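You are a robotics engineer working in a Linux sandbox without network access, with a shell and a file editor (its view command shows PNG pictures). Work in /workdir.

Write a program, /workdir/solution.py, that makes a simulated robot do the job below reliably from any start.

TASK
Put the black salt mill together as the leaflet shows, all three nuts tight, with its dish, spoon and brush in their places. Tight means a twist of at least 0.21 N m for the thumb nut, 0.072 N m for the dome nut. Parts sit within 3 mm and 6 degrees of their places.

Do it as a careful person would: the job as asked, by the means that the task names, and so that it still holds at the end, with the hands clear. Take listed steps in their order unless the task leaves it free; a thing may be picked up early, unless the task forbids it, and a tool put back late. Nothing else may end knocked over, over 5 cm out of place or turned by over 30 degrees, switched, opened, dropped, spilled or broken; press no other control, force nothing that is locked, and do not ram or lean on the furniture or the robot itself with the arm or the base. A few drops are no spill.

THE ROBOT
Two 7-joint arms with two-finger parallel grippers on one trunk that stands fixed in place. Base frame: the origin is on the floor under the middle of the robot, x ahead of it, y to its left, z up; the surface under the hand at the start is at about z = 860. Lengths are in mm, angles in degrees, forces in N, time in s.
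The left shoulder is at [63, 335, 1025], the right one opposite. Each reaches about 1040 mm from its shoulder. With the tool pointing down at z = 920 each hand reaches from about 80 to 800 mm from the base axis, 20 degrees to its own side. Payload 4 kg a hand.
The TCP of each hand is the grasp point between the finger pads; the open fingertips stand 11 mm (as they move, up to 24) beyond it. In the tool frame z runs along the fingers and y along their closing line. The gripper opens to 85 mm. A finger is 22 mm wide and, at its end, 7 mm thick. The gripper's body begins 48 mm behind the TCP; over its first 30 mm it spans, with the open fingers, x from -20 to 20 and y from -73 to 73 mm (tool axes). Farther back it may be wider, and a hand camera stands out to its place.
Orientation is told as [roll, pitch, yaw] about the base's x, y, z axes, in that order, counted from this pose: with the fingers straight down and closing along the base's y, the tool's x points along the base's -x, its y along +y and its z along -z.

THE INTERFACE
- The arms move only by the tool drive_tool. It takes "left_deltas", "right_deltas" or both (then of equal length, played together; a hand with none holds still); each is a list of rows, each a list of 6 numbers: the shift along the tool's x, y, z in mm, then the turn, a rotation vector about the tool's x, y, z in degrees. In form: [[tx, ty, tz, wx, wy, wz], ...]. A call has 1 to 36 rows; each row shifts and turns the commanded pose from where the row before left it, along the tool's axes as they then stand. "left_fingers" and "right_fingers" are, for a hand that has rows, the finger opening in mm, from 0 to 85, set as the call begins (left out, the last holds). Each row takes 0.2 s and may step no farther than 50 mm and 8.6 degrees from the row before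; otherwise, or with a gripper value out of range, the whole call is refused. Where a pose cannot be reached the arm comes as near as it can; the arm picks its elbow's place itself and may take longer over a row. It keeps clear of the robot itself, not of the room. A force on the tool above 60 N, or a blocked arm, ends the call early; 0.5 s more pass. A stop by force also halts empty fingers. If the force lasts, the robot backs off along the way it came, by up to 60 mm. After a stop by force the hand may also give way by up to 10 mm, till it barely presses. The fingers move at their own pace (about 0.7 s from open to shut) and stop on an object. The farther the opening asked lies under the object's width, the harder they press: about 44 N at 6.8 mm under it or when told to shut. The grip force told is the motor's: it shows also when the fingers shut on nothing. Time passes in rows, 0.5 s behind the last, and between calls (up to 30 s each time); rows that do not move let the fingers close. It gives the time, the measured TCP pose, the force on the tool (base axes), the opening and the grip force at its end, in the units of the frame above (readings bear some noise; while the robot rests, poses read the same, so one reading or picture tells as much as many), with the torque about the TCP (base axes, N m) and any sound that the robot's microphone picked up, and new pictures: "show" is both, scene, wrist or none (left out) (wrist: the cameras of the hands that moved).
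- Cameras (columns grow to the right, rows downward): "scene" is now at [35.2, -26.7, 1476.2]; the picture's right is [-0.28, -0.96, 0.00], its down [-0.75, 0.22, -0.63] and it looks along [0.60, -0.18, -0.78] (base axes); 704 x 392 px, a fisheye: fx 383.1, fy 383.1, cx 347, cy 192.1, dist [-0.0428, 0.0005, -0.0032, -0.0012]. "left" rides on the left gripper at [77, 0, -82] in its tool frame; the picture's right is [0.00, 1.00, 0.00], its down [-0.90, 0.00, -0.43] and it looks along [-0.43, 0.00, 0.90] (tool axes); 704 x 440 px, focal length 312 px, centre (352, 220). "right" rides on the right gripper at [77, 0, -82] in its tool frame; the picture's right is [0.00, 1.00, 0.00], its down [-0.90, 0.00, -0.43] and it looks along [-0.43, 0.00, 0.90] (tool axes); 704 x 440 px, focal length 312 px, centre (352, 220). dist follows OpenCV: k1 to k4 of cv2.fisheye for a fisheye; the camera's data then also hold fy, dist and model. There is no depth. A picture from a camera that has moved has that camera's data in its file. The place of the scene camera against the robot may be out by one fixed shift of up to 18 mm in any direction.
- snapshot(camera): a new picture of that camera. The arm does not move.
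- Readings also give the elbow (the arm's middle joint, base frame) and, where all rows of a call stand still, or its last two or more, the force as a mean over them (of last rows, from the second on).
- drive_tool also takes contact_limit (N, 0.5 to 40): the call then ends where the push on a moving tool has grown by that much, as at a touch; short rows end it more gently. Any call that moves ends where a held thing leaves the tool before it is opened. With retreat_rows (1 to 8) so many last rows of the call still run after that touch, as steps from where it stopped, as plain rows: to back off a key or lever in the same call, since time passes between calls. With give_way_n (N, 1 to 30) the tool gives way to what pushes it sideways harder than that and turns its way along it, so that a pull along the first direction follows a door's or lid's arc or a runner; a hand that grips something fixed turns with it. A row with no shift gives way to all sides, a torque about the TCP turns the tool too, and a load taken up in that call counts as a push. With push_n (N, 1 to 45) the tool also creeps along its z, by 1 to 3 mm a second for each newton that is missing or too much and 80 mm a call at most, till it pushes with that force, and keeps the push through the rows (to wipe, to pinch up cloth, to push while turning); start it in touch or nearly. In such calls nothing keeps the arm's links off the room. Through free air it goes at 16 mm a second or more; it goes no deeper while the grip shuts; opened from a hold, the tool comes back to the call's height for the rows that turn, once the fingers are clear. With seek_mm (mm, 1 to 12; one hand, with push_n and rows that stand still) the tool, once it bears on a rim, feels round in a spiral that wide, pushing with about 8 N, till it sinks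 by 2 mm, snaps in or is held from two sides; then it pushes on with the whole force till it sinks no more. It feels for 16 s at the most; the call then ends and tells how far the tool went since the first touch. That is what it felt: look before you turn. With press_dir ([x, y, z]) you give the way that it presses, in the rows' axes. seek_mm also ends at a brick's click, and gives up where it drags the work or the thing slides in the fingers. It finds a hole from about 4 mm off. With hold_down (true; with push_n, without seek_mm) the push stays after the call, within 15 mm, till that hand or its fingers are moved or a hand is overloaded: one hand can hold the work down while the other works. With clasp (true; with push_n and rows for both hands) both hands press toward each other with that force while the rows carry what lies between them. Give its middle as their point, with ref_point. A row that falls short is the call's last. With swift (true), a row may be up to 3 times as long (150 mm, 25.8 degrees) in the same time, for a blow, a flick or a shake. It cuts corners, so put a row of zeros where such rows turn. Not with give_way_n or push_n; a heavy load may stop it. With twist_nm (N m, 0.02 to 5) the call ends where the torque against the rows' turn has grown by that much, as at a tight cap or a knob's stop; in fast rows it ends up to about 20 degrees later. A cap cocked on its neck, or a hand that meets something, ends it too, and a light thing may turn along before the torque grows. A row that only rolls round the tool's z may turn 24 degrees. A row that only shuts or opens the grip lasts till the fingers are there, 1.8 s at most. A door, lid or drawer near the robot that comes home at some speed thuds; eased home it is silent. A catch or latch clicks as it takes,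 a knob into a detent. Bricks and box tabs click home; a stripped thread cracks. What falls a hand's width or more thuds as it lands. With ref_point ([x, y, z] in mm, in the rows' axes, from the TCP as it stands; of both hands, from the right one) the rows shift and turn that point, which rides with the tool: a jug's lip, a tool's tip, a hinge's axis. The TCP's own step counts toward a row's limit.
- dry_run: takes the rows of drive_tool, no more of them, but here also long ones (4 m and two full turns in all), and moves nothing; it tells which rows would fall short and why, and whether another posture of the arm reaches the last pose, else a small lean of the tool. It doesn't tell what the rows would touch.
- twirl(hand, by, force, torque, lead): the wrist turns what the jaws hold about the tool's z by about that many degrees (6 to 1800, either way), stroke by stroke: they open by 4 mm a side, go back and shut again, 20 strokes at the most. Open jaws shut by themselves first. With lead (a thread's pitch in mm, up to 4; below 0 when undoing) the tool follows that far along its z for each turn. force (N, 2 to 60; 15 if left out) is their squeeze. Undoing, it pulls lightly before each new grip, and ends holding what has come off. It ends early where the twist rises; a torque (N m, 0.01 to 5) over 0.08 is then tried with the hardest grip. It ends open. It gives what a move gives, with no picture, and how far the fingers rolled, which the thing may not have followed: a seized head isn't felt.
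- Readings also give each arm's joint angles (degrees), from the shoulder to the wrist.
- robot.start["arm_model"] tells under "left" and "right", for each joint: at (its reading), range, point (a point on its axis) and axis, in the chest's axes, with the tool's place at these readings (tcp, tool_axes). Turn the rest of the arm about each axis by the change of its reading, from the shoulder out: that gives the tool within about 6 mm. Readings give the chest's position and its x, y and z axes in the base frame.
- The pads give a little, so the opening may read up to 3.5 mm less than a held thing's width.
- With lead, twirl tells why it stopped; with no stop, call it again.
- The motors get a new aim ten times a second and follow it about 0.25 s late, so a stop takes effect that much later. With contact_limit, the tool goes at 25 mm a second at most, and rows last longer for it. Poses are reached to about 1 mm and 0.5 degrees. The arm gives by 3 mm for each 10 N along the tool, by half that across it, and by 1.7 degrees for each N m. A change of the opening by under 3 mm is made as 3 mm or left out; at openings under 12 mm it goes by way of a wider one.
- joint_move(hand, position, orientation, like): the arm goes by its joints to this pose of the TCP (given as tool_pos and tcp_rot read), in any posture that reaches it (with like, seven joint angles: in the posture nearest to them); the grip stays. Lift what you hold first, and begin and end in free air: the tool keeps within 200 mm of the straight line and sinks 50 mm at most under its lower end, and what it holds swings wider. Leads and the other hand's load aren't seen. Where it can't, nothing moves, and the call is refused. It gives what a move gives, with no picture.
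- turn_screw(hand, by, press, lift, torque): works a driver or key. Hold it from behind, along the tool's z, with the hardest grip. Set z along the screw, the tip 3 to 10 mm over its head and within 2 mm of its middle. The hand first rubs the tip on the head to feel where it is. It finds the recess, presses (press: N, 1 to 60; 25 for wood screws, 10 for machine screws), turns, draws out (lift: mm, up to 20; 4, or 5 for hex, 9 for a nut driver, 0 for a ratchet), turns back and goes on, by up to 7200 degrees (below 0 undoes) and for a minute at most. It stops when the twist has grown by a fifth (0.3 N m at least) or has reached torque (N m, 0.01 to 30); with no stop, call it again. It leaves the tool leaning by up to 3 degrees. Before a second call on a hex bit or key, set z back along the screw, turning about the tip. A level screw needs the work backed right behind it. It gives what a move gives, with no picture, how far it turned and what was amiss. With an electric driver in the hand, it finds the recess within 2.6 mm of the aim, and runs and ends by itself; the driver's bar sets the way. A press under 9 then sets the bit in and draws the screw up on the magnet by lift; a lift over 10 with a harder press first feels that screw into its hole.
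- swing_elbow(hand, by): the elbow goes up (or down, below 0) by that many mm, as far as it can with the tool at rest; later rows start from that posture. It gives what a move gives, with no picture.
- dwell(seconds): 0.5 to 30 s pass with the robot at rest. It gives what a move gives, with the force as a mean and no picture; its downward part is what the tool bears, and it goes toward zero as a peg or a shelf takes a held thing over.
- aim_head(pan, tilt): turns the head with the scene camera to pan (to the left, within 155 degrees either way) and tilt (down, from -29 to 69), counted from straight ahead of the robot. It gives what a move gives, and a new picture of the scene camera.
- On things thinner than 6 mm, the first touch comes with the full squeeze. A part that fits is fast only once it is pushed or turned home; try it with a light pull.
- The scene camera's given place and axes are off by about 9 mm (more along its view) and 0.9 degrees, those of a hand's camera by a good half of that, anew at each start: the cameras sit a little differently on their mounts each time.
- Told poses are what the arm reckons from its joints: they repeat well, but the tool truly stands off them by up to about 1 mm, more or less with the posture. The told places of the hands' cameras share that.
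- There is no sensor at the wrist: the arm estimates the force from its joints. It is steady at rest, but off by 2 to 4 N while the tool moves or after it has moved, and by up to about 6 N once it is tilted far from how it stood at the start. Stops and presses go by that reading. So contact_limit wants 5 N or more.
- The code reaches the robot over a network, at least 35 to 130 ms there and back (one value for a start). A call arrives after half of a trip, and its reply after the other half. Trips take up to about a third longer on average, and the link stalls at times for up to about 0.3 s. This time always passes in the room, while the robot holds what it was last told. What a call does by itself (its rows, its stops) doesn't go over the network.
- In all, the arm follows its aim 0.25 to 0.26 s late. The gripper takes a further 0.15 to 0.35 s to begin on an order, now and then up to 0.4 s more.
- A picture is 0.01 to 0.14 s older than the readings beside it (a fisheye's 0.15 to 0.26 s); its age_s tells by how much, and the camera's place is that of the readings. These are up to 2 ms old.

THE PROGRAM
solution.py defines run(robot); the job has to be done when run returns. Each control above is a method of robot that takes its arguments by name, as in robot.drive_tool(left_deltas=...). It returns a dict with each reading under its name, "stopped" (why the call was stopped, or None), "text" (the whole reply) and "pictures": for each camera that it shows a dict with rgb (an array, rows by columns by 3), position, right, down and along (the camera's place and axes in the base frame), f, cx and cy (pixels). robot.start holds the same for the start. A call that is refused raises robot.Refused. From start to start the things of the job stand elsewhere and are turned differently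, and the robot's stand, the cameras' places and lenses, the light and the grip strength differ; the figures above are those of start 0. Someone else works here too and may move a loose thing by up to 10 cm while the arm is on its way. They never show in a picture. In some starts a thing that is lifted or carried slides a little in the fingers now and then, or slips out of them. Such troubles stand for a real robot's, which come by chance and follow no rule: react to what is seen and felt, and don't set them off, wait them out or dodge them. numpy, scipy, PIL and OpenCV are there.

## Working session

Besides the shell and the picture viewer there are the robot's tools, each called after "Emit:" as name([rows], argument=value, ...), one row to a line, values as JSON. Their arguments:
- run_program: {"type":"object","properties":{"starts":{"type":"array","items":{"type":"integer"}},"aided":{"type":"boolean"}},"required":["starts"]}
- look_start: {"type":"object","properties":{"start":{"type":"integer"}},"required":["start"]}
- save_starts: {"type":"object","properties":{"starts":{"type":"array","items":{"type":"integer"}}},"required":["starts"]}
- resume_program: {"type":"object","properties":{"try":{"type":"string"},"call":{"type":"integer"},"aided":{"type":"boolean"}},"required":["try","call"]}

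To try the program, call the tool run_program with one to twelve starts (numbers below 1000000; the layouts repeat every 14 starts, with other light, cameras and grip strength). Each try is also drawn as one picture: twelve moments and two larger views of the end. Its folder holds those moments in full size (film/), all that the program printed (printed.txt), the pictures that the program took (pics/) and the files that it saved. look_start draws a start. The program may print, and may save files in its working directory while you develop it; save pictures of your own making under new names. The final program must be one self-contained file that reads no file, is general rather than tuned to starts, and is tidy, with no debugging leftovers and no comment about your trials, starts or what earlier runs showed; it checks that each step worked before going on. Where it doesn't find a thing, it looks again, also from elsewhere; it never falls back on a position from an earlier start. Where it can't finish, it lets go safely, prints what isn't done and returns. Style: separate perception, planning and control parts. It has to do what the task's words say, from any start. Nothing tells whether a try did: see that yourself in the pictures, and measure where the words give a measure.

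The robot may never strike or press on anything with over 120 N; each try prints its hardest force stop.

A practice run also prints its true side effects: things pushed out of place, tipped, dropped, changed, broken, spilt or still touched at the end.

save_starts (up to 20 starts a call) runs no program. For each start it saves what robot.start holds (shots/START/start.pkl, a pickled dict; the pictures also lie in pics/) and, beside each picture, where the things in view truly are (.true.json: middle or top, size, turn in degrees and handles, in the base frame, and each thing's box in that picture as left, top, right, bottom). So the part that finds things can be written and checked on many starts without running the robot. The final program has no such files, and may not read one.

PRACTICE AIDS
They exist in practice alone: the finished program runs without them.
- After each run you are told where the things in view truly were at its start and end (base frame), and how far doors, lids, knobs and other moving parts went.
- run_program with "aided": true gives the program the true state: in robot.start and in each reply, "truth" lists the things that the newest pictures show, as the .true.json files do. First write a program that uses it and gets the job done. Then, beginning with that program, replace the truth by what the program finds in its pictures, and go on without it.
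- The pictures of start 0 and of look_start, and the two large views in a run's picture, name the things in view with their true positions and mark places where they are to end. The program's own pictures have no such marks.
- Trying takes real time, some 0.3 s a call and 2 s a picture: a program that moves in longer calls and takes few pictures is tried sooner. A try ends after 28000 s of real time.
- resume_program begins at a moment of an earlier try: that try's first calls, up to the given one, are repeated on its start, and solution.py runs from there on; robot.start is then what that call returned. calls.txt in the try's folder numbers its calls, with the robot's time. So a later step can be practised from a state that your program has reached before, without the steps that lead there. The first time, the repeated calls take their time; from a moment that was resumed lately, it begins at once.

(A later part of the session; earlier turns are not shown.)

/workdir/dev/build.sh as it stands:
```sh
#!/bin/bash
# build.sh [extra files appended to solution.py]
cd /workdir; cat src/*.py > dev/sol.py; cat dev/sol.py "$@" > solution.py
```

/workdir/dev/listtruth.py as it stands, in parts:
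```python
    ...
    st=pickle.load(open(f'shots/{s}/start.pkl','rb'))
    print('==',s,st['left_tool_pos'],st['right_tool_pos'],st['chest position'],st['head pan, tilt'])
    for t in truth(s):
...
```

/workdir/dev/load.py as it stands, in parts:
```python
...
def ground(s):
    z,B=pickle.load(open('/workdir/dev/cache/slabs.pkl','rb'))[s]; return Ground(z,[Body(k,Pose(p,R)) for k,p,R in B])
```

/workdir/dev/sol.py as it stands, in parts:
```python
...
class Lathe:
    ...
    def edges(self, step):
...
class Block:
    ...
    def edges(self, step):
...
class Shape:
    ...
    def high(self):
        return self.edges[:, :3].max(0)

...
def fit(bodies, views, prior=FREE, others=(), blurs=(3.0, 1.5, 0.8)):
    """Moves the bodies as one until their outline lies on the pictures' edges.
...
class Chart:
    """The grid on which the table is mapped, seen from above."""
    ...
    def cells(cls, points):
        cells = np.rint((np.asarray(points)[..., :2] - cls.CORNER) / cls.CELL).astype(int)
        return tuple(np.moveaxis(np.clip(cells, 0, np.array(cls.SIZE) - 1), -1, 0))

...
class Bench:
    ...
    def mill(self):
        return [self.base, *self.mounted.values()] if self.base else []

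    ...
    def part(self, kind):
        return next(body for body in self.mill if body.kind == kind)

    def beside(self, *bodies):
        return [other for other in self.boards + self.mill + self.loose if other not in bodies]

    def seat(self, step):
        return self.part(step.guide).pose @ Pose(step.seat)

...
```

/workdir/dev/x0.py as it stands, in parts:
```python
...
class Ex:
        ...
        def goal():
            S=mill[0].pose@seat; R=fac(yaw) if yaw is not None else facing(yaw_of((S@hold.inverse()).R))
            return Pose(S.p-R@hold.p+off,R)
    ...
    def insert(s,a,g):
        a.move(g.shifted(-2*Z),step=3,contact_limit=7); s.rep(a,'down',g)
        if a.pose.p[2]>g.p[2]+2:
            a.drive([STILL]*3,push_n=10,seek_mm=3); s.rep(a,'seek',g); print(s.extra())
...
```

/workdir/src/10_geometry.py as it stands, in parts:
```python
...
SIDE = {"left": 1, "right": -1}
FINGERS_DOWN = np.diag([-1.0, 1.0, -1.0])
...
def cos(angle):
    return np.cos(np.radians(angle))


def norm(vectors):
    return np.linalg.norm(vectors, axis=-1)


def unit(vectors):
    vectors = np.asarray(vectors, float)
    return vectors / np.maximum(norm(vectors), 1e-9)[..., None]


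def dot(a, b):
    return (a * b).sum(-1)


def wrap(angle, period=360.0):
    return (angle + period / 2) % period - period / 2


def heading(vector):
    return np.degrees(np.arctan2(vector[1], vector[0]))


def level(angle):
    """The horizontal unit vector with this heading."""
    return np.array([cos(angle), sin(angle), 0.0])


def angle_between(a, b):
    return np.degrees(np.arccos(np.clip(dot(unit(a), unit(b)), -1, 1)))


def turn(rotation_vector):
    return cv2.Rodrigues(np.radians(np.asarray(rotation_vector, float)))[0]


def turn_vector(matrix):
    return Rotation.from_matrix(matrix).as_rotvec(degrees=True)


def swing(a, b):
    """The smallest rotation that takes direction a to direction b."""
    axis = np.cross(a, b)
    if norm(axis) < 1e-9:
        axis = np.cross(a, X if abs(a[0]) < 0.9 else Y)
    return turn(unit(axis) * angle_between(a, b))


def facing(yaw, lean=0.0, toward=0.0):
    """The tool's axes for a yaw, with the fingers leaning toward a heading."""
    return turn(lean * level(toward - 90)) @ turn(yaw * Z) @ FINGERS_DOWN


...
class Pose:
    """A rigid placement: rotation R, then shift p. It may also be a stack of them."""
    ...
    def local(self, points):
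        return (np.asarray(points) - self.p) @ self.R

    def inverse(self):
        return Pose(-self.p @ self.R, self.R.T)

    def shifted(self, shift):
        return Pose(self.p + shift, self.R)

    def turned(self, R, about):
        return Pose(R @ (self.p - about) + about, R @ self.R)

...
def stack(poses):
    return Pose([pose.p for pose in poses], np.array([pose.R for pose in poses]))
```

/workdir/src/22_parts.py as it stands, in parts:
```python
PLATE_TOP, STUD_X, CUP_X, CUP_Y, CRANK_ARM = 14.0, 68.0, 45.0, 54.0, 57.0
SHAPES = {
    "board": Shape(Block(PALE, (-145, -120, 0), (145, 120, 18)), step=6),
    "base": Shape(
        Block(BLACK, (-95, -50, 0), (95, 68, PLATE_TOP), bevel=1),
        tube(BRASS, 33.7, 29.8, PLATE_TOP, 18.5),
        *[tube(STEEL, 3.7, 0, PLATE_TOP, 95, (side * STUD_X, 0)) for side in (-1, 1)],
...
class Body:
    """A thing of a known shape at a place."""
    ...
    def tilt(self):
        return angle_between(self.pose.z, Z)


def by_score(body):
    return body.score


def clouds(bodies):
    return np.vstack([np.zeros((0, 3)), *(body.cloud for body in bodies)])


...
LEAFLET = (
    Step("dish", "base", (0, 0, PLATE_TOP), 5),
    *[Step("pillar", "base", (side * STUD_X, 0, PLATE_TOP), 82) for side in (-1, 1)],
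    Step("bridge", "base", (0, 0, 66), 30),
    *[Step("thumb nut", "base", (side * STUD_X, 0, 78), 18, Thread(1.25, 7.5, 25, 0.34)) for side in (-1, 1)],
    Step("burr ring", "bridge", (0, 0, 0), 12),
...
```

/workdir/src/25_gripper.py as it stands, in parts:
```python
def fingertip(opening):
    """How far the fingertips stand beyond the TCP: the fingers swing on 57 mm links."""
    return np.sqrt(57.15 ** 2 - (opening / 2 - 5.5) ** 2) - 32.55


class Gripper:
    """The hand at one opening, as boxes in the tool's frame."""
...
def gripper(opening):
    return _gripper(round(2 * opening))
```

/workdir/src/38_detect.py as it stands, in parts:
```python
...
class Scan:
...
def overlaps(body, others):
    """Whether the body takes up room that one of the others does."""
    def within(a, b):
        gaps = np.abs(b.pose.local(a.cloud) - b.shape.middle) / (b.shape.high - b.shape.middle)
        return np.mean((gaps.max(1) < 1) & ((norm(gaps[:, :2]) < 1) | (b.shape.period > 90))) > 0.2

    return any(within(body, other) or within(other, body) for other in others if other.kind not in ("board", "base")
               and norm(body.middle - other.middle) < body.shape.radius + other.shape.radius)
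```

```bash
cd /workdir && python - <<'EOF'
def sub(f,a,b):
    s=open(f).read(); assert s.count(a)==1,(f,a); open(f,'w').write(s.replace(a,b))
d='/workdir/src/38_detect.py'
sub(d,'''    def within(a, b):
        gaps''','''    def within(a, b):
        if b.kind == "base":
            return norm(np.abs(b.pose.local(a.middle)) - (CUP_X, CUP_Y, PLATE_TOP + 9)) < 12
        gaps''')
sub(d,'''for other in others if other.kind not in ("board", "base")
               and norm(''','''for other in others
               if other.kind != "board" and norm(''')
EOF
cat > src/40_reach.py <<'EOF'
# =============================================================================
# Planning: reach, room and routes
# =============================================================================

class Reach:
    """What one arm can reach, reckoned with its elbow up. Its methods take stacks of poses too."""

    def __init__(self, state, hand):
        model = state["arm_model"][hand]
        joints = np.array([*model["point"], model["tcp"]]) + state["chest position"]
        self.hand = hand
        self.shoulder = np.r_[joints[0, :2], joints[1, 2]]
        self.upper, self.fore, self.tool_length = norm(np.diff(joints[1::2], axis=0))

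    def span(self, tool):
        return tool.p - self.tool_length * tool.z - self.shoulder

    def slack(self, tool):
        """How much farther the arm could stretch."""
        return self.upper + self.fore - norm(self.span(tool))

    def wrist(self, tool):
        """How far the wrist is bent down and aside, and how far it is twisted."""
        length, along = norm(self.span(tool))[..., None], unit(self.span(tool))
        up = unit(Z - along * along[..., 2:])
        ahead = np.clip((self.fore ** 2 + length ** 2 - self.upper ** 2) / (2 * self.fore * length), -1, 1)
        drop = np.sqrt(1 - ahead ** 2)
        forearm, top = ahead * along - drop * up, ahead * up + drop * along
        halfway = unit(forearm + tool.z)
        carried = top - 2 * dot(top, halfway)[..., None] * halfway
        return np.degrees([np.arctan2(-dot(tool.z, top), dot(tool.z, forearm)),
                           np.arcsin(np.clip(dot(tool.z, np.cross(top, forearm)), -1, 1)),
                           np.arctan2(dot(carried, tool.y), dot(carried, tool.x))])

    def twist(self, tool):
        return self.wrist(tool)[2]

    def allows(self, tool, twist_limit=180):
        bend, _, twist = self.wrist(tool)
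        span = self.span(tool)
        return ((self.slack(tool) > 7) & (norm(span[..., :2]) > 240) & (span[..., 0] > 130)
                & (bend < 113) & (np.abs(twist) <= twist_limit))

    def strain(self, tool):
        """How awkward a pose is; infinite if it is out of reach."""
        bend, aside, twist = self.wrist(tool)
        excess = np.maximum([(np.abs(twist) - 70) / 30, (50 - self.slack(tool)) / 10, (25 - bend) / 8,
                             (np.abs(aside) - 25) / 15, angle_between(tool.z, -Z) / 15], 0)
        return np.where(self.allows(tool, 150), excess.sum(0), np.inf)

    def yaw_for(self, point, twist):
        return heading(point - self.shoulder) + 180 + twist

    def eased(self, tool, about):
        """The pose, with the fingers leaning outward about a point as far as the reach asks."""
        axis = level(heading(tool.p - self.shoulder) - 90)
        leaned = [tool.turned(turn(lean * axis), about) for lean in range(0, 64, 3)]
        return next((pose for pose in leaned if self.slack(pose) > 20), leaned[-1])

    def sweep(self, start, goal, via=None, twist=None):
        """Closely spaced poses from start to goal, turning the way that the wrist can go."""
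        leans = [swing(-Z, pose.z) for pose in (start, goal)]
        first, last = (heading(-lean.T @ pose.x) for lean, pose in zip(leans, (start, goal)))
        expected = self.twist(goal) - (self.twist(start) if twist is None else twist)
        spin = expected + wrap(last - first - expected)
        leans = turn_vector(leans)
        via = (start.p + goal.p) / 2 if via is None else via
        length = 2 * max(norm(via - start.p), norm(goal.p - via))
        t = np.linspace(0, 1, int(max(length / 12, abs(spin) / 3.5, norm(leans[1] - leans[0]) / 3)) + 2)[:, None]
        turns = (Rotation.from_rotvec(leans[0] + t * (leans[1] - leans[0]), degrees=True)
                 * Rotation.from_rotvec((first + t * spin) * Z, degrees=True))
        return Pose((1 - t) ** 2 * start.p + 2 * t * (1 - t) * via + t ** 2 * goal.p, turns.as_matrix() @ FINGERS_DOWN)


def way_out(tool):
    """The most upward way along which the open fingers leave what is between them."""
    return unit(Z - tool.y * tool.y[2])


class Room:
    """What the hands have to keep clear of: everything on the bench but the bodies left out."""

    HEADROOM = 16.0

    def __init__(self, bench, *left_out):
        self.bench, self.ground = bench, bench.ground
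        bodies = [body for body in bench.beside(*left_out) if body not in bench.boards]
        rims = [board.pose(board.shape.edges[:, :3]) for board in bench.boards]
        self.points = np.vstack([bench.walls, clouds(bodies), *rims])

    @cached_property
    def relief(self):
        heights = self.ground.height.copy()
        np.maximum.at(heights, Chart.cells(self.points), self.points[:, 2])
        return heights

    @cached_property
    def skyline(self):
        """The height to travel over. It allows for a part that stands where none is known."""
        stray = max(SHAPES[kind].high[2] - SHAPES[kind].sunk for kind in ["pillar", *self.bench.missing])
        floor = self.ground.table + SHAPES["board"].high[2] + stray
        return np.maximum(ndimage.maximum_filter(self.relief, 7), floor) + self.HEADROOM

    def near(self, point, reach=400):
        return self.points[norm(self.points - point) < reach]

    def above_ground(self, tools, opening):
        """How high the hand stays above the table and the slabs, for each pose of a stack."""
        corners = tools(gripper(opening).corners().reshape(-1, 3))
        return (corners[..., 2] - self.ground.height[Chart.cells(corners)]).min(-1)

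    def lift_needed(self, tools, outline):
        """How far each pose has to rise for these points of the tool to pass over everything."""
        points = tools(outline)
        return np.maximum((self.skyline[Chart.cells(points)] - points[..., 2]).max(-1), 0)

    def route(self, reach, start, goal, outline, twist=None, low=False):
        """A stack of poses from above the start to above the goal, or None. A low one avoids passing over things."""
        middle, best, least = (start.p + goal.p) / 2, None, np.inf
        vias = [np.r_[(end.p + 200 * level(angle))[:2], middle[2]] for end in (goal, start) for angle in range(0, 360, 45)]
        for via in [middle, *vias]:
            path = reach.sweep(start, goal, via, twist)
            cost = norm(np.diff(path.p, axis=0)).sum() + 500 * low * (~self.bench.top[Chart.cells(path.p)]).any()
            path.p[:, 2] = arched(path.p[:, 2] + self.lift_needed(path, outline))
            cost += 3 * path.p[:, 2].max()
            if cost < least and reach.allows(path)[1:].all():
                best, least = path, cost
            if best and not low:
                break
        return best

    def viewpoint(self, reach, target, twist):
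        """A pose from which the hand's camera looks closely and aslant at the target."""
        axes = facing(reach.yaw_for(target, twist)) @ turn(-12 * Y)
        tool = Pose(target - 60 * axes[:, 2], axes)
        for _ in range(4):
            tool = reach.eased(tool, target)
            tool = tool.shifted(self.lift_needed(tool, gripper(85).cloud) * Z)
        return tool

    def free_spots(self, radius):
        """Level, empty places for a thing of this radius, and the room to spare at each."""
        surface = self.ground.surface
        even = ndimage.maximum_filter(surface, 3) == ndimage.minimum_filter(surface, 3)
        free = even & (surface <= len(self.bench.boards)) & (self.relief < self.ground.height + 2) & self.bench.plain
        spare = np.minimum(Chart.depth(free), Chart.depth(self.bench.top) - 50)[::8, ::8] - radius
        return Chart.points(self.ground.height)[::8, ::8][spare > 8], spare[spare > 8]


def arched(heights):
    """Heights that rise and fall once, not too steeply, and nowhere lie below the given ones."""
    apart = np.abs(np.subtract.outer(*[np.arange(len(heights))] * 2))
    heights = (heights - 14 * np.maximum(apart - 1, 0)).max(1)
    return np.minimum(np.maximum.accumulate(heights), np.maximum.accumulate(heights[::-1])[::-1])


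def survey_poses(side, table, offset):
    """Poses from which one hand's camera sees its half of the table from all sides."""
    rows = ((450, (430, 260, 90), 90, 0), (660, (70, 260, 450), 180, 40),
            (620, (500, 330, 160), 270, 8), (480, (100, 290, 470), 180, 8))
    return [Pose((x - abs(offset), side * (y + offset), table + 225), facing(side * yaw, lean))
            for x, ys, yaw, lean in rows for y in ys]


def parking_pose(side, table):
    return Pose((370, side * 430, table + 270), facing(side * 150))


EOF
cat > src/44_grasp.py <<'EOF'
# =============================================================================
# Planning: grasps and transfers
# =============================================================================

@dataclass(frozen=True)
class Pinch:
    """Where the jaws can take a part: its width there, the line of contact, and the way they close."""

    width: float
    start: tuple
    end: tuple
    closing: tuple = (1, 0, 0)
    cost: float = 0.0


def waist(width, low, high, turned=0, cost=0.0):
    return Pinch(width, (0, 0, low), (0, 0, high), tuple(level(turned)), cost)


def ends(length, radius):
    return Pinch(length, (0, -radius, length / 2), (0, radius, length / 2), (0, 0, 1), 3)


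PINCHES = {
    "dish": [waist(57.4, 20, 34), ends(34.5, 6)],
    "pillar": [waist(22.6, 37, 52), ends(52, 6)],
    "bridge": [Pinch(54, (x, 0, 0), (x, 0, 12), (0, 1, 0), abs(x) / 16) for x in range(-48, 49, 16)],
    "thumb nut": [waist(29.6, 4.3, 14), ends(14, 6)],
    "burr ring": [waist(42, 12, 20), waist(31.4, 0, 12, cost=1), ends(20, 6)],
    "shaft": [waist(9.8, 49, 63)],
    "hopper": [waist(50.4, 32, 46), ends(46, 6)],
    "cover": [waist(53.8, 7.2, 17), waist(42, 0, 7.2, cost=1), ends(17, 6)],
    "spacer": [waist(19.6, 0, 9.8), ends(9.8, 6)],
    "crank": [waist(18, 0, 10, 90), Pinch(72.8, (27.4, -5, 5), (27.4, 5, 5), cost=6),
              Pinch(7.8, (25, 0, 4.9), (35, 0, 4.9), (0, 0, 1), 8)],
    "grip": [waist(23.4, 21.5, 30), ends(33.2, 5)],
    "dome nut": [waist(21.4, 0, 12), ends(19.3, 4)],
    "spoon": [waist(11.6, 41, 55, turned, abs(turned - 90) / 45) for turned in range(0, 180, 30)],
    "brush": [waist(11.4, 28, 42), waist(17.6, 84, 96, cost=7)],
}

# The tilt at which a part lies on its side, where that is not a right angle.
LYING = {"burr ring": 66, "grip": 80, "shaft": 99}
UTENSILS = ("spoon", "brush")
STEEPEST_LEAN = 70


@dataclass(eq=False)
class Grasp:
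    """The tool's pose in the frame of the part that it holds."""

    kind: str
    tool: Pose
    width: float
    cost: float = 0.0

    @cached_property
    def part_points(self):
        return self.tool.local(SHAPES[self.kind].cloud)

    @cached_property
    def fits(self):
        return gripper(self.width).clearance(self.part_points) > -0.5

    @cached_property
    def outline(self):
        return np.vstack([gripper(self.width).cloud, self.part_points[::5]])


@lru_cache(maxsize=None)
def grasps(kind):
    """All grasps of a part. Those cost least that have the most of the contact well inside the pads."""
    found = []
    for pinch in PINCHES[kind]:
        line = np.linspace(pinch.start, pinch.end, 15)
        end_on = pinch.closing[2] and is_round(kind)
        for sign, pitch in itertools.product((1, -1) if SHAPES[kind].period == 360 or end_on else (1,),
                                             (0,) if end_on else range(-180, 180, 5)):
            closing, fingers = sign * np.array(pinch.closing), Y if pinch.closing[2] else -Z
            axes = turn(pitch * closing) @ np.c_[np.cross(closing, fingers), closing, fingers]
            x, _, z = ((line - line.mean(0)) @ axes).T
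            for aside, depth in itertools.product((0, -4, 4, -7.5, 7.5), (1, 2.5, 4, 5.5, 7, 9)):
                inset = np.minimum(Gripper.HALF_PAD - np.abs(x + aside), depth - z)
                contact = np.clip(inset / 4, 0, 1).mean() * norm(line[-1] - line[0])
                if contact > 2.4 and not (end_on and depth < 4):
                    tool = Pose(line.mean(0) - axes @ (aside, 0, fingertip(pinch.width) - depth), axes)
                    found.append(Grasp(kind, tool, pinch.width, pinch.cost + 24 / contact + abs(aside) / 3))
    return found


def is_round(kind):
    return SHAPES[kind].period <= 90


@lru_cache(maxsize=None)
def symmetries(kind):
    """The motions that leave a part as it is, as far as the fingers care."""
    shape = SHAPES[kind]
    spins = [Pose(R=turn(angle * Z)) for angle in range(0, 360, 15 if is_round(kind) else shape.period)]
    flips = [spin.turned(turn(180 * X), shape.middle) for spin in spins if shape.reversible]
    return stack(spins + flips)


def tools_at(poses, grasp):
    """The tool poses that hold a part at any of a stack of poses, with the jaws about level and not from below."""
    tools = poses[:, None] @ (symmetries(grasp.kind) @ grasp.tool)
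    usable = (np.abs(tools.y[..., 2]) < 0.55) & (-tools.z[..., 2] > cos(STEEPEST_LEAN + 1))
    return tools[usable], np.nonzero(usable)[0]


def levelled(body):
    """The body's pose; a round one is spun so that its x is level."""
    pose = body.pose
    if not is_round(body.kind) or abs(pose.z[2]) > 0.9999:
        return pose
    x = unit(np.cross(Z, pose.z))
    return Pose(pose.p, np.c_[x, np.cross(pose.z, x), pose.z])


def resting(kind, spot, tilt, yaw):
    """The pose in which a part rests on a spot; if it is tilted, its top points along the yaw."""
    shape = SHAPES[kind]
    pose = Pose(spot, turn((yaw + 90) * Z) @ turn(tilt * X)) @ Pose(-shape.middle)
    return pose.shifted((spot[2] - pose(shape.cloud)[:, 2].min()) * Z)


@dataclass
class Stance:
    """A pose of the hand around a part, and how wide the fingers may open there."""

    tool: Pose
    opening: float
    cost: float


@dataclass
class Transfer:
    hand: str
    grasp: Grasp
    pick: Stance
    place: Stance

    @property
    def cost(self):
        return self.grasp.cost + self.pick.cost + self.place.cost

    @property
    def target(self):
        return self.place.tool @ self.grasp.tool.inverse()


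class Planner:
    """Finds ways to take one body somewhere. The arm is asked whether it can follow a path."""

    EFFORT = 6000

    def __init__(self, bench, body, reaches, can_follow):
        self.body, self.reaches, self.can_follow = body, reaches, can_follow
        self.room, self.start = Room(bench, body), stack([levelled(body)])
        self.effort = 0

    def stance(self, tool, grasp):
        """The opening with the most room for coming and going at a pose, or None if the hand does not fit."""
        self.effort += 1
        around, out = tool.local(self.room.near(tool.p)), way_out(tool) @ tool.R

        def gap(opening, points):
            least = 10.0
            for height, credit in ((0, 3), (3, 0), (15, 0), (35, 0), (65, 0)):
                clearance = gripper(opening).clearance(points - height * out)
                if clearance < 0.8:
                    return 0.0
                least = min(least, clearance + credit)
            return least

        shut = gap(grasp.width, around)
        if not shut:
            return None
        both = np.vstack([around, grasp.part_points])
        room, opening = max((gap(opening, both), opening) for opening in np.minimum(grasp.width + np.r_[16, 9, 5], 85))
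        return Stance(tool, opening, 8 / min(room, shut, 4) - 2) if room else None

    def options(self, reach, poses, grasp, costs):
        """The tool poses in reach that hold the part at one of the poses, cheapest first."""
        tools, which = tools_at(poses, grasp)
        costs = costs[which] + reach.strain(tools) + 10 * np.abs(tools.y[:, 2])
        order = np.argsort(costs)[:np.isfinite(costs).sum()]
        order = order[self.room.above_ground(tools[order], grasp.width) > 0.9]
        return [(costs[k], tools[k]) for k in order[:40]]

    def best_stance(self, options, grasp):
        best = None
        for cost, tool in options:
            if best and best.cost <= cost:
                break
            stance = self.stance(tool, grasp)
            if stance and not (best and best.cost <= stance.cost + cost):
                best = Stance(tool, stance.opening, stance.cost + cost)
        return best

    def transfer(self, targets, costs=None, steepest=STEEPEST_LEAN):
        """The best way to take the body to one of the poses, which all have the same tilt, or None."""
        targets, costs = stack(targets), np.zeros(len(targets)) if costs is None else np.array(costs) - min(costs)
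        queue = []
        for grasp in grasps(self.body.kind):
            leans = angle_between(tools_at(targets[:1], grasp)[0].z, -Z)
            picks = tools_at(self.start, grasp)[0] if (leans < steepest + 1).any() else None
            for reach in self.reaches if picks and len(picks.p) else ():
                queue.append((grasp.cost + leans.min() / 15 + reach.strain(picks).min(), len(queue), reach, grasp))
        found, self.effort = [], 0
        for bound, _, reach, grasp in sorted(queue) + [(np.inf, 0, None, None)]:
            spent = bound == np.inf or self.effort > self.EFFORT
            while found and (spent or found[0].cost <= bound + self.effort / 150):
                if self.is_feasible(found[0]):
                    return found[0]
                found.pop(0)
            if spent:
                return None
            picks = self.options(reach, self.start, grasp, np.zeros(1))
            places = picks and self.options(reach, targets, grasp, costs)
            pick = places and self.best_stance(picks, grasp)
            place = pick and self.best_stance(places, grasp)
            if place:
                found = sorted([*found, Transfer(reach.hand, grasp, pick, place)], key=lambda plan: plan.cost)

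    def is_feasible(self, plan):
        reach = next(reach for reach in self.reaches if reach.hand == plan.hand)
        path = self.room.route(reach, plan.pick.tool, plan.place.tool, plan.grasp.outline, low=True)
        self.effort += 40
        return bool(path) and self.can_follow(plan.hand, [path[0], plan.pick.tool, *thinned(path, 14), plan.place.tool])

    def to_seat(self, seats):
        """Straight to the mill. A part that can stand has to do so first, to be held truly."""
        if self.body.kind in UTENSILS:
            return self.transfer(seats)
        return self.transfer(seats, steepest=35) if self.body.upright else None

    def aside(self):
        """To a free spot, and as much nearer to standing upright as one grasp allows."""
        kind, shoulders = self.body.kind, np.array([reach.shoulder for reach in self.reaches])
        spots, spare = self.room.free_spots(min(self.body.shape.radius, 50))
        away = norm((spots[:, None] - shoulders)[..., :2])
        awkward = away.max(1) / 20 if self.body.upright else np.maximum(np.abs(away.min(1) - 560) - 50, 0) / 30
        costs = awkward + 40 / np.minimum(spare, 40) + norm(spots - self.body.middle) / 100
        chosen = []
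        for k in np.argsort(costs):
            if len(chosen) < 10 and all(norm(spots[k] - spots[j]) > 45 for j in chosen):
                chosen.append(k)
        tilts = [0] if self.body.upright or kind == "bridge" else [0, LYING.get(kind, 90), 180]
        for tilt in tilts[kind in UTENSILS:] if chosen else ():
            turns = range(-45, 46, 15) if tilt % 180 else range(0, 1 if is_round(kind) else 360, 15)
            plan = self.transfer(*zip(*[
                (resting(kind, spots[k], tilt, heading(shoulders[away[k].argmin()] - spots[k]) + yaw), costs[k])
                for k in chosen for yaw in turns]))
            if plan:
                return plan
        return None


def thinned(path, count):
    """At most so many poses of a stack, with its first and last."""
    return [path[k] for k in np.unique(np.linspace(0, len(path.p) - 1, max(count, 2)).round().astype(int))]


EOF
python - <<'EOF'
def sub(f,a,b):
    s=open(f).read(); assert s.count(a)==1,(f,a); open(f,'w').write(s.replace(a,b))
sub('/workdir/src/22_parts.py','''        return angle_between(self.pose.z, Z)
''','''        return angle_between(self.pose.z, Z)

    @property
    def upright(self):
        return abs(wrap(self.tilt, 180 if self.shape.reversible else 360)) < 2.5
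''')
EOF
dev/build.sh; cd dev; cat >> load.py <<'EOF'
START=pickle.load(open('/workdir/shots/0/start.pkl','rb')); REACH=[Reach(START,h) for h in SIDE]
def bench(s): return pickle.load(open(f'/workdir/dev/cache/bench{s}.pkl','rb'))
def tell(p):
    if not p: return 'NONE'
    r=REACH[p.hand=='right']
    f=lambda s:f"{s.tool.p.round().astype(int).tolist()} l{angle_between(s.tool.z,-Z)*np.sign(s.tool.x[2]):.0f} w{r.wrist(s.tool).round().astype(int).tolist()} o{s.opening-p.grasp.width:.0f} c{s.cost:.1f}"
    return f"{p.hand[0]} w{p.grasp.width} g{p.grasp.cost:.1f} | {f(p.pick)} | {f(p.place)} ->tilt{angle_between(p.target.z,Z):.0f}"
EOF
cat > t13.py <<'EOF'
from load import *
# offline planning of whole jobs
for s in map(int,sys.argv[1:]):
    B=bench(s); T0=time.time()
    for st in LEAFLET:
        for k in range(5):
            c=[b for b in B.loose if b.kind==st.kind]
            if not c: break
            b=min(c,key=lambda b:not b.upright); t0=time.time(); P=Planner(B,b,REACH,lambda *a:True)
            g=B.part(st.guide); seats=[B.seat(st)@Pose(R=turn(a*Z)) for a in range(0,360,90 if st.kind=='crank' else 360)]
            p=P.to_seat(seats); direct=bool(p); p=p or P.aside()
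            if not direct or p.cost>9 or time.time()-t0>8: print(s,st.kind,round(b.tilt),'D' if direct else 'A',f'{time.time()-t0:.0f}s',tell(p),flush=True)
            B.loose.remove(b)
            if direct or not p: break
            B.loose.insert(0,Body(b.kind,p.target))
        B.mounted[st]=Body(st.kind,B.seat(st))
    print(s,'total',round(time.time()-T0))
EOF
export OMP_NUM_THREADS=1 OPENBLAS_NUM_THREADS=1; (timeout 500 python t13.py 0 2 > /tmp/a 2>&1 & timeout 500 python t13.py 7 10 > /tmp/b 2>&1; wait); cat /tmp/a /tmp/b
```

```text
0 thumb nut 45 A 1s l w29.6 g4.2 | [548, 318, 890] l20 w[52, -20, -82] o16 c1.7 | [530, 158, 906] l-25 w[88, 14, -47] o16 c1.7 ->tilt0
0 burr ring 64 A 7s r w42 g3.0 | [788, -408, 895] l11 w[72, 2, 7] o16 c1.8 | [598, -363, 913] l9 w[75, 6, 134] o16 c2.7 ->tilt66
0 burr ring 66 A 1s r w42 g3.0 | [593, -357, 912] l26 w[36, -22, -48] o16 c1.7 | [580, -374, 905] l-40 w[100, 26, -68] o16 c2.8 ->tilt0
0 hopper 91 A 2s r w50.4 g1.7 | [620, -254, 894] l49 w[82, 44, 84] o16 c5.0 | [580, -360, 927] l-40 w[103, -26, 69] o16 c2.8 ->tilt0
0 spoon 0 D 9s l w11.6 g3.2 | [594, 274, 934] l10 w[64, -10, -74] o16 c0.8 | [657, -35, 945] l10 w[81, -7, -39] o16 c2.4 ->tilt0
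0 brush 0 A 47s NONE
0 total 89
2 dish 30 A 1s l w57.4 g1.8 | [462, 394, 907] l-20 w[62, -18, 70] o16 c1.3 | [526, 210, 915] l10 w[43, 0, 0] o16 c0.7 ->tilt0
2 thumb nut 45 A 1s l w29.6 g4.2 | [547, 381, 888] l-25 w[68, -22, 76] o9 c1.9 | [550, 211, 905] l20 w[27, 0, 0] o16 c1.3 ->tilt0
2 thumb nut 180 A 1s l w29.6 g10.5 | [687, 391, 882] l60 w[71, -58, -67] o16 c6.2 | [560, 197, 908] l-30 w[98, 16, -49] o16 c2.1 ->tilt90
2 thumb nut 90 A 2s l w29.6 g4.4 | [543, 224, 906] l-35 w[24, -31, 126] o16 c4.8 | [552, 196, 901] l55 w[101, 39, 98] o16 c5.6 ->tilt0
2 burr ring 0 D 13s r w42 g6.7 | [757, -371, 914] l5 w[81, 0, 4] o16 c1.8 | [595, -47, 962] l5 w[76, -4, -62] o16 c0.4 ->tilt0
2 spoon 0 D 12s l w11.6 g5.9 | [624, 316, 933] l10 w[61, 9, 53] o16 c2.2 | [600, -119, 944] l10 w[77, -5, -24] o16 c2.9 ->tilt0
2 brush 0 D 25s l w11.4 g1.9 | [608, 255, 914] l30 w[27, -22, -39] o16 c6.6 | [516, -65, 925] l30 w[44, 27, 49] o16 c6.7 ->tilt0
2 total 71
7 pillar 90 A 2s r w22.6 g1.7 | [681, 26, 888] l-25 w[61, 22, -132] o16 c3.7 | [493, 31, 913] l65 w[99, -54, -78] o16 c6.5 ->tilt0
7 shaft 98 A 2s r w9.8 g5.6 | [605, -596, 889] l-33 w[103, 26, -80] o16 c4.6 | [560, -707, 917] l65 w[80, -62, -64] o16 c6.8 ->tilt0
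7 crank 19 A 3s r w18 g6.8 | [776, -441, 891] l21 w[71, -19, -23] o16 c3.8 | [532, -674, 887] l35 w[25, -29, -47] o16 c2.6 ->tilt0
7 grip 180 A 2s r w23.4 g3.2 | [659, -207, 886] l0 w[70, 0, -39] o16 c0.0 | [576, -294, 905] l0 w[61, 0, 0] o16 c0.0 ->tilt180
7 grip 180 A 2s r w23.4 g3.2 | [576, -294, 905] l0 w[61, 0, 0] o16 c0.0 | [576, -294, 905] l0 w[61, 0, 0] o16 c0.0 ->tilt180
7 grip 180 A 2s r w23.4 g3.2 | [576, -294, 905] l0 w[61, 0, 0] o16 c0.0 | [576, -294, 905] l0 w[61, 0, 0] o16 c0.0 ->tilt180
7 grip 180 A 2s r w23.4 g3.2 | [576, -294, 905] l0 w[61, 0, 0] o16 c0.0 | [576, -294, 905] l0 w[61, 0, 0] o16 c0.0 ->tilt180
7 grip 180 A 2s r w23.4 g3.2 | [576, -294, 905] l0 w[61, 0, 0] o16 c0.0 | [576, -294, 905] l0 w[61, 0, 0] o16 c0.0 ->tilt180
7 spoon 0 D 10s l w11.6 g3.2 | [606, 294, 935] l10 w[68, -10, -84] o16 c1.2 | [500, -102, 944] l10 w[83, 10, 94] o16 c1.8 ->tilt0
7 brush 0 D 24s r w11.4 g1.9 | [597, 223, 915] l30 w[51, -19, -28] o16 c6.6 | [552, -18, 925] l30 w[85, -27, -91] o16 c7.4 ->tilt0
7 total 69
10 burr ring 0 D 9s r w42 g7.9 | [796, -255, 916] l15 w[67, 0, -1] o16 c1.2 | [619, -65, 965] l15 w[57, 6, 20] o16 c1.1 ->tilt0
10 crank 87 A 3s r w72.8 g11.7 | [514, -310, 882] l-28 w[91, -2, 0] o12 c2.3 | [596, -281, 904] l65 w[72, -60, -79] o12 c7.0 ->tilt180
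10 crank 180 A 6s r w18 g2.4 | [574, -303, 917] l0 w[62, 0, 16] o16 c0.0 | [579, -276, 917] l0 w[63, 0, -47] o16 c0.0 ->tilt180
10 crank 180 A 2s r w72.8 g10.7 | [592, -303, 904] l60 w[-1, 57, 62] o12 c9.3 | [608, -301, 900] l-30 w[102, 17, -52] o12 c2.0 ->tilt90
10 crank 90 A 2s r w72.8 g17.1 | [598, -292, 899] l-20 w[40, -16, 133] o12 c3.4 | [594, -285, 896] l70 w[37, -70, -75] o12 c7.8 ->tilt0
10 spoon 0 D 8s l w11.6 g3.2 | [643, 345, 935] l10 w[74, -10, -88] o16 c1.3 | [620, 6, 945] l10 w[66, -3, -13] o16 c1.0 ->tilt0
10 brush 0 A 42s NONE
10 total 87
```

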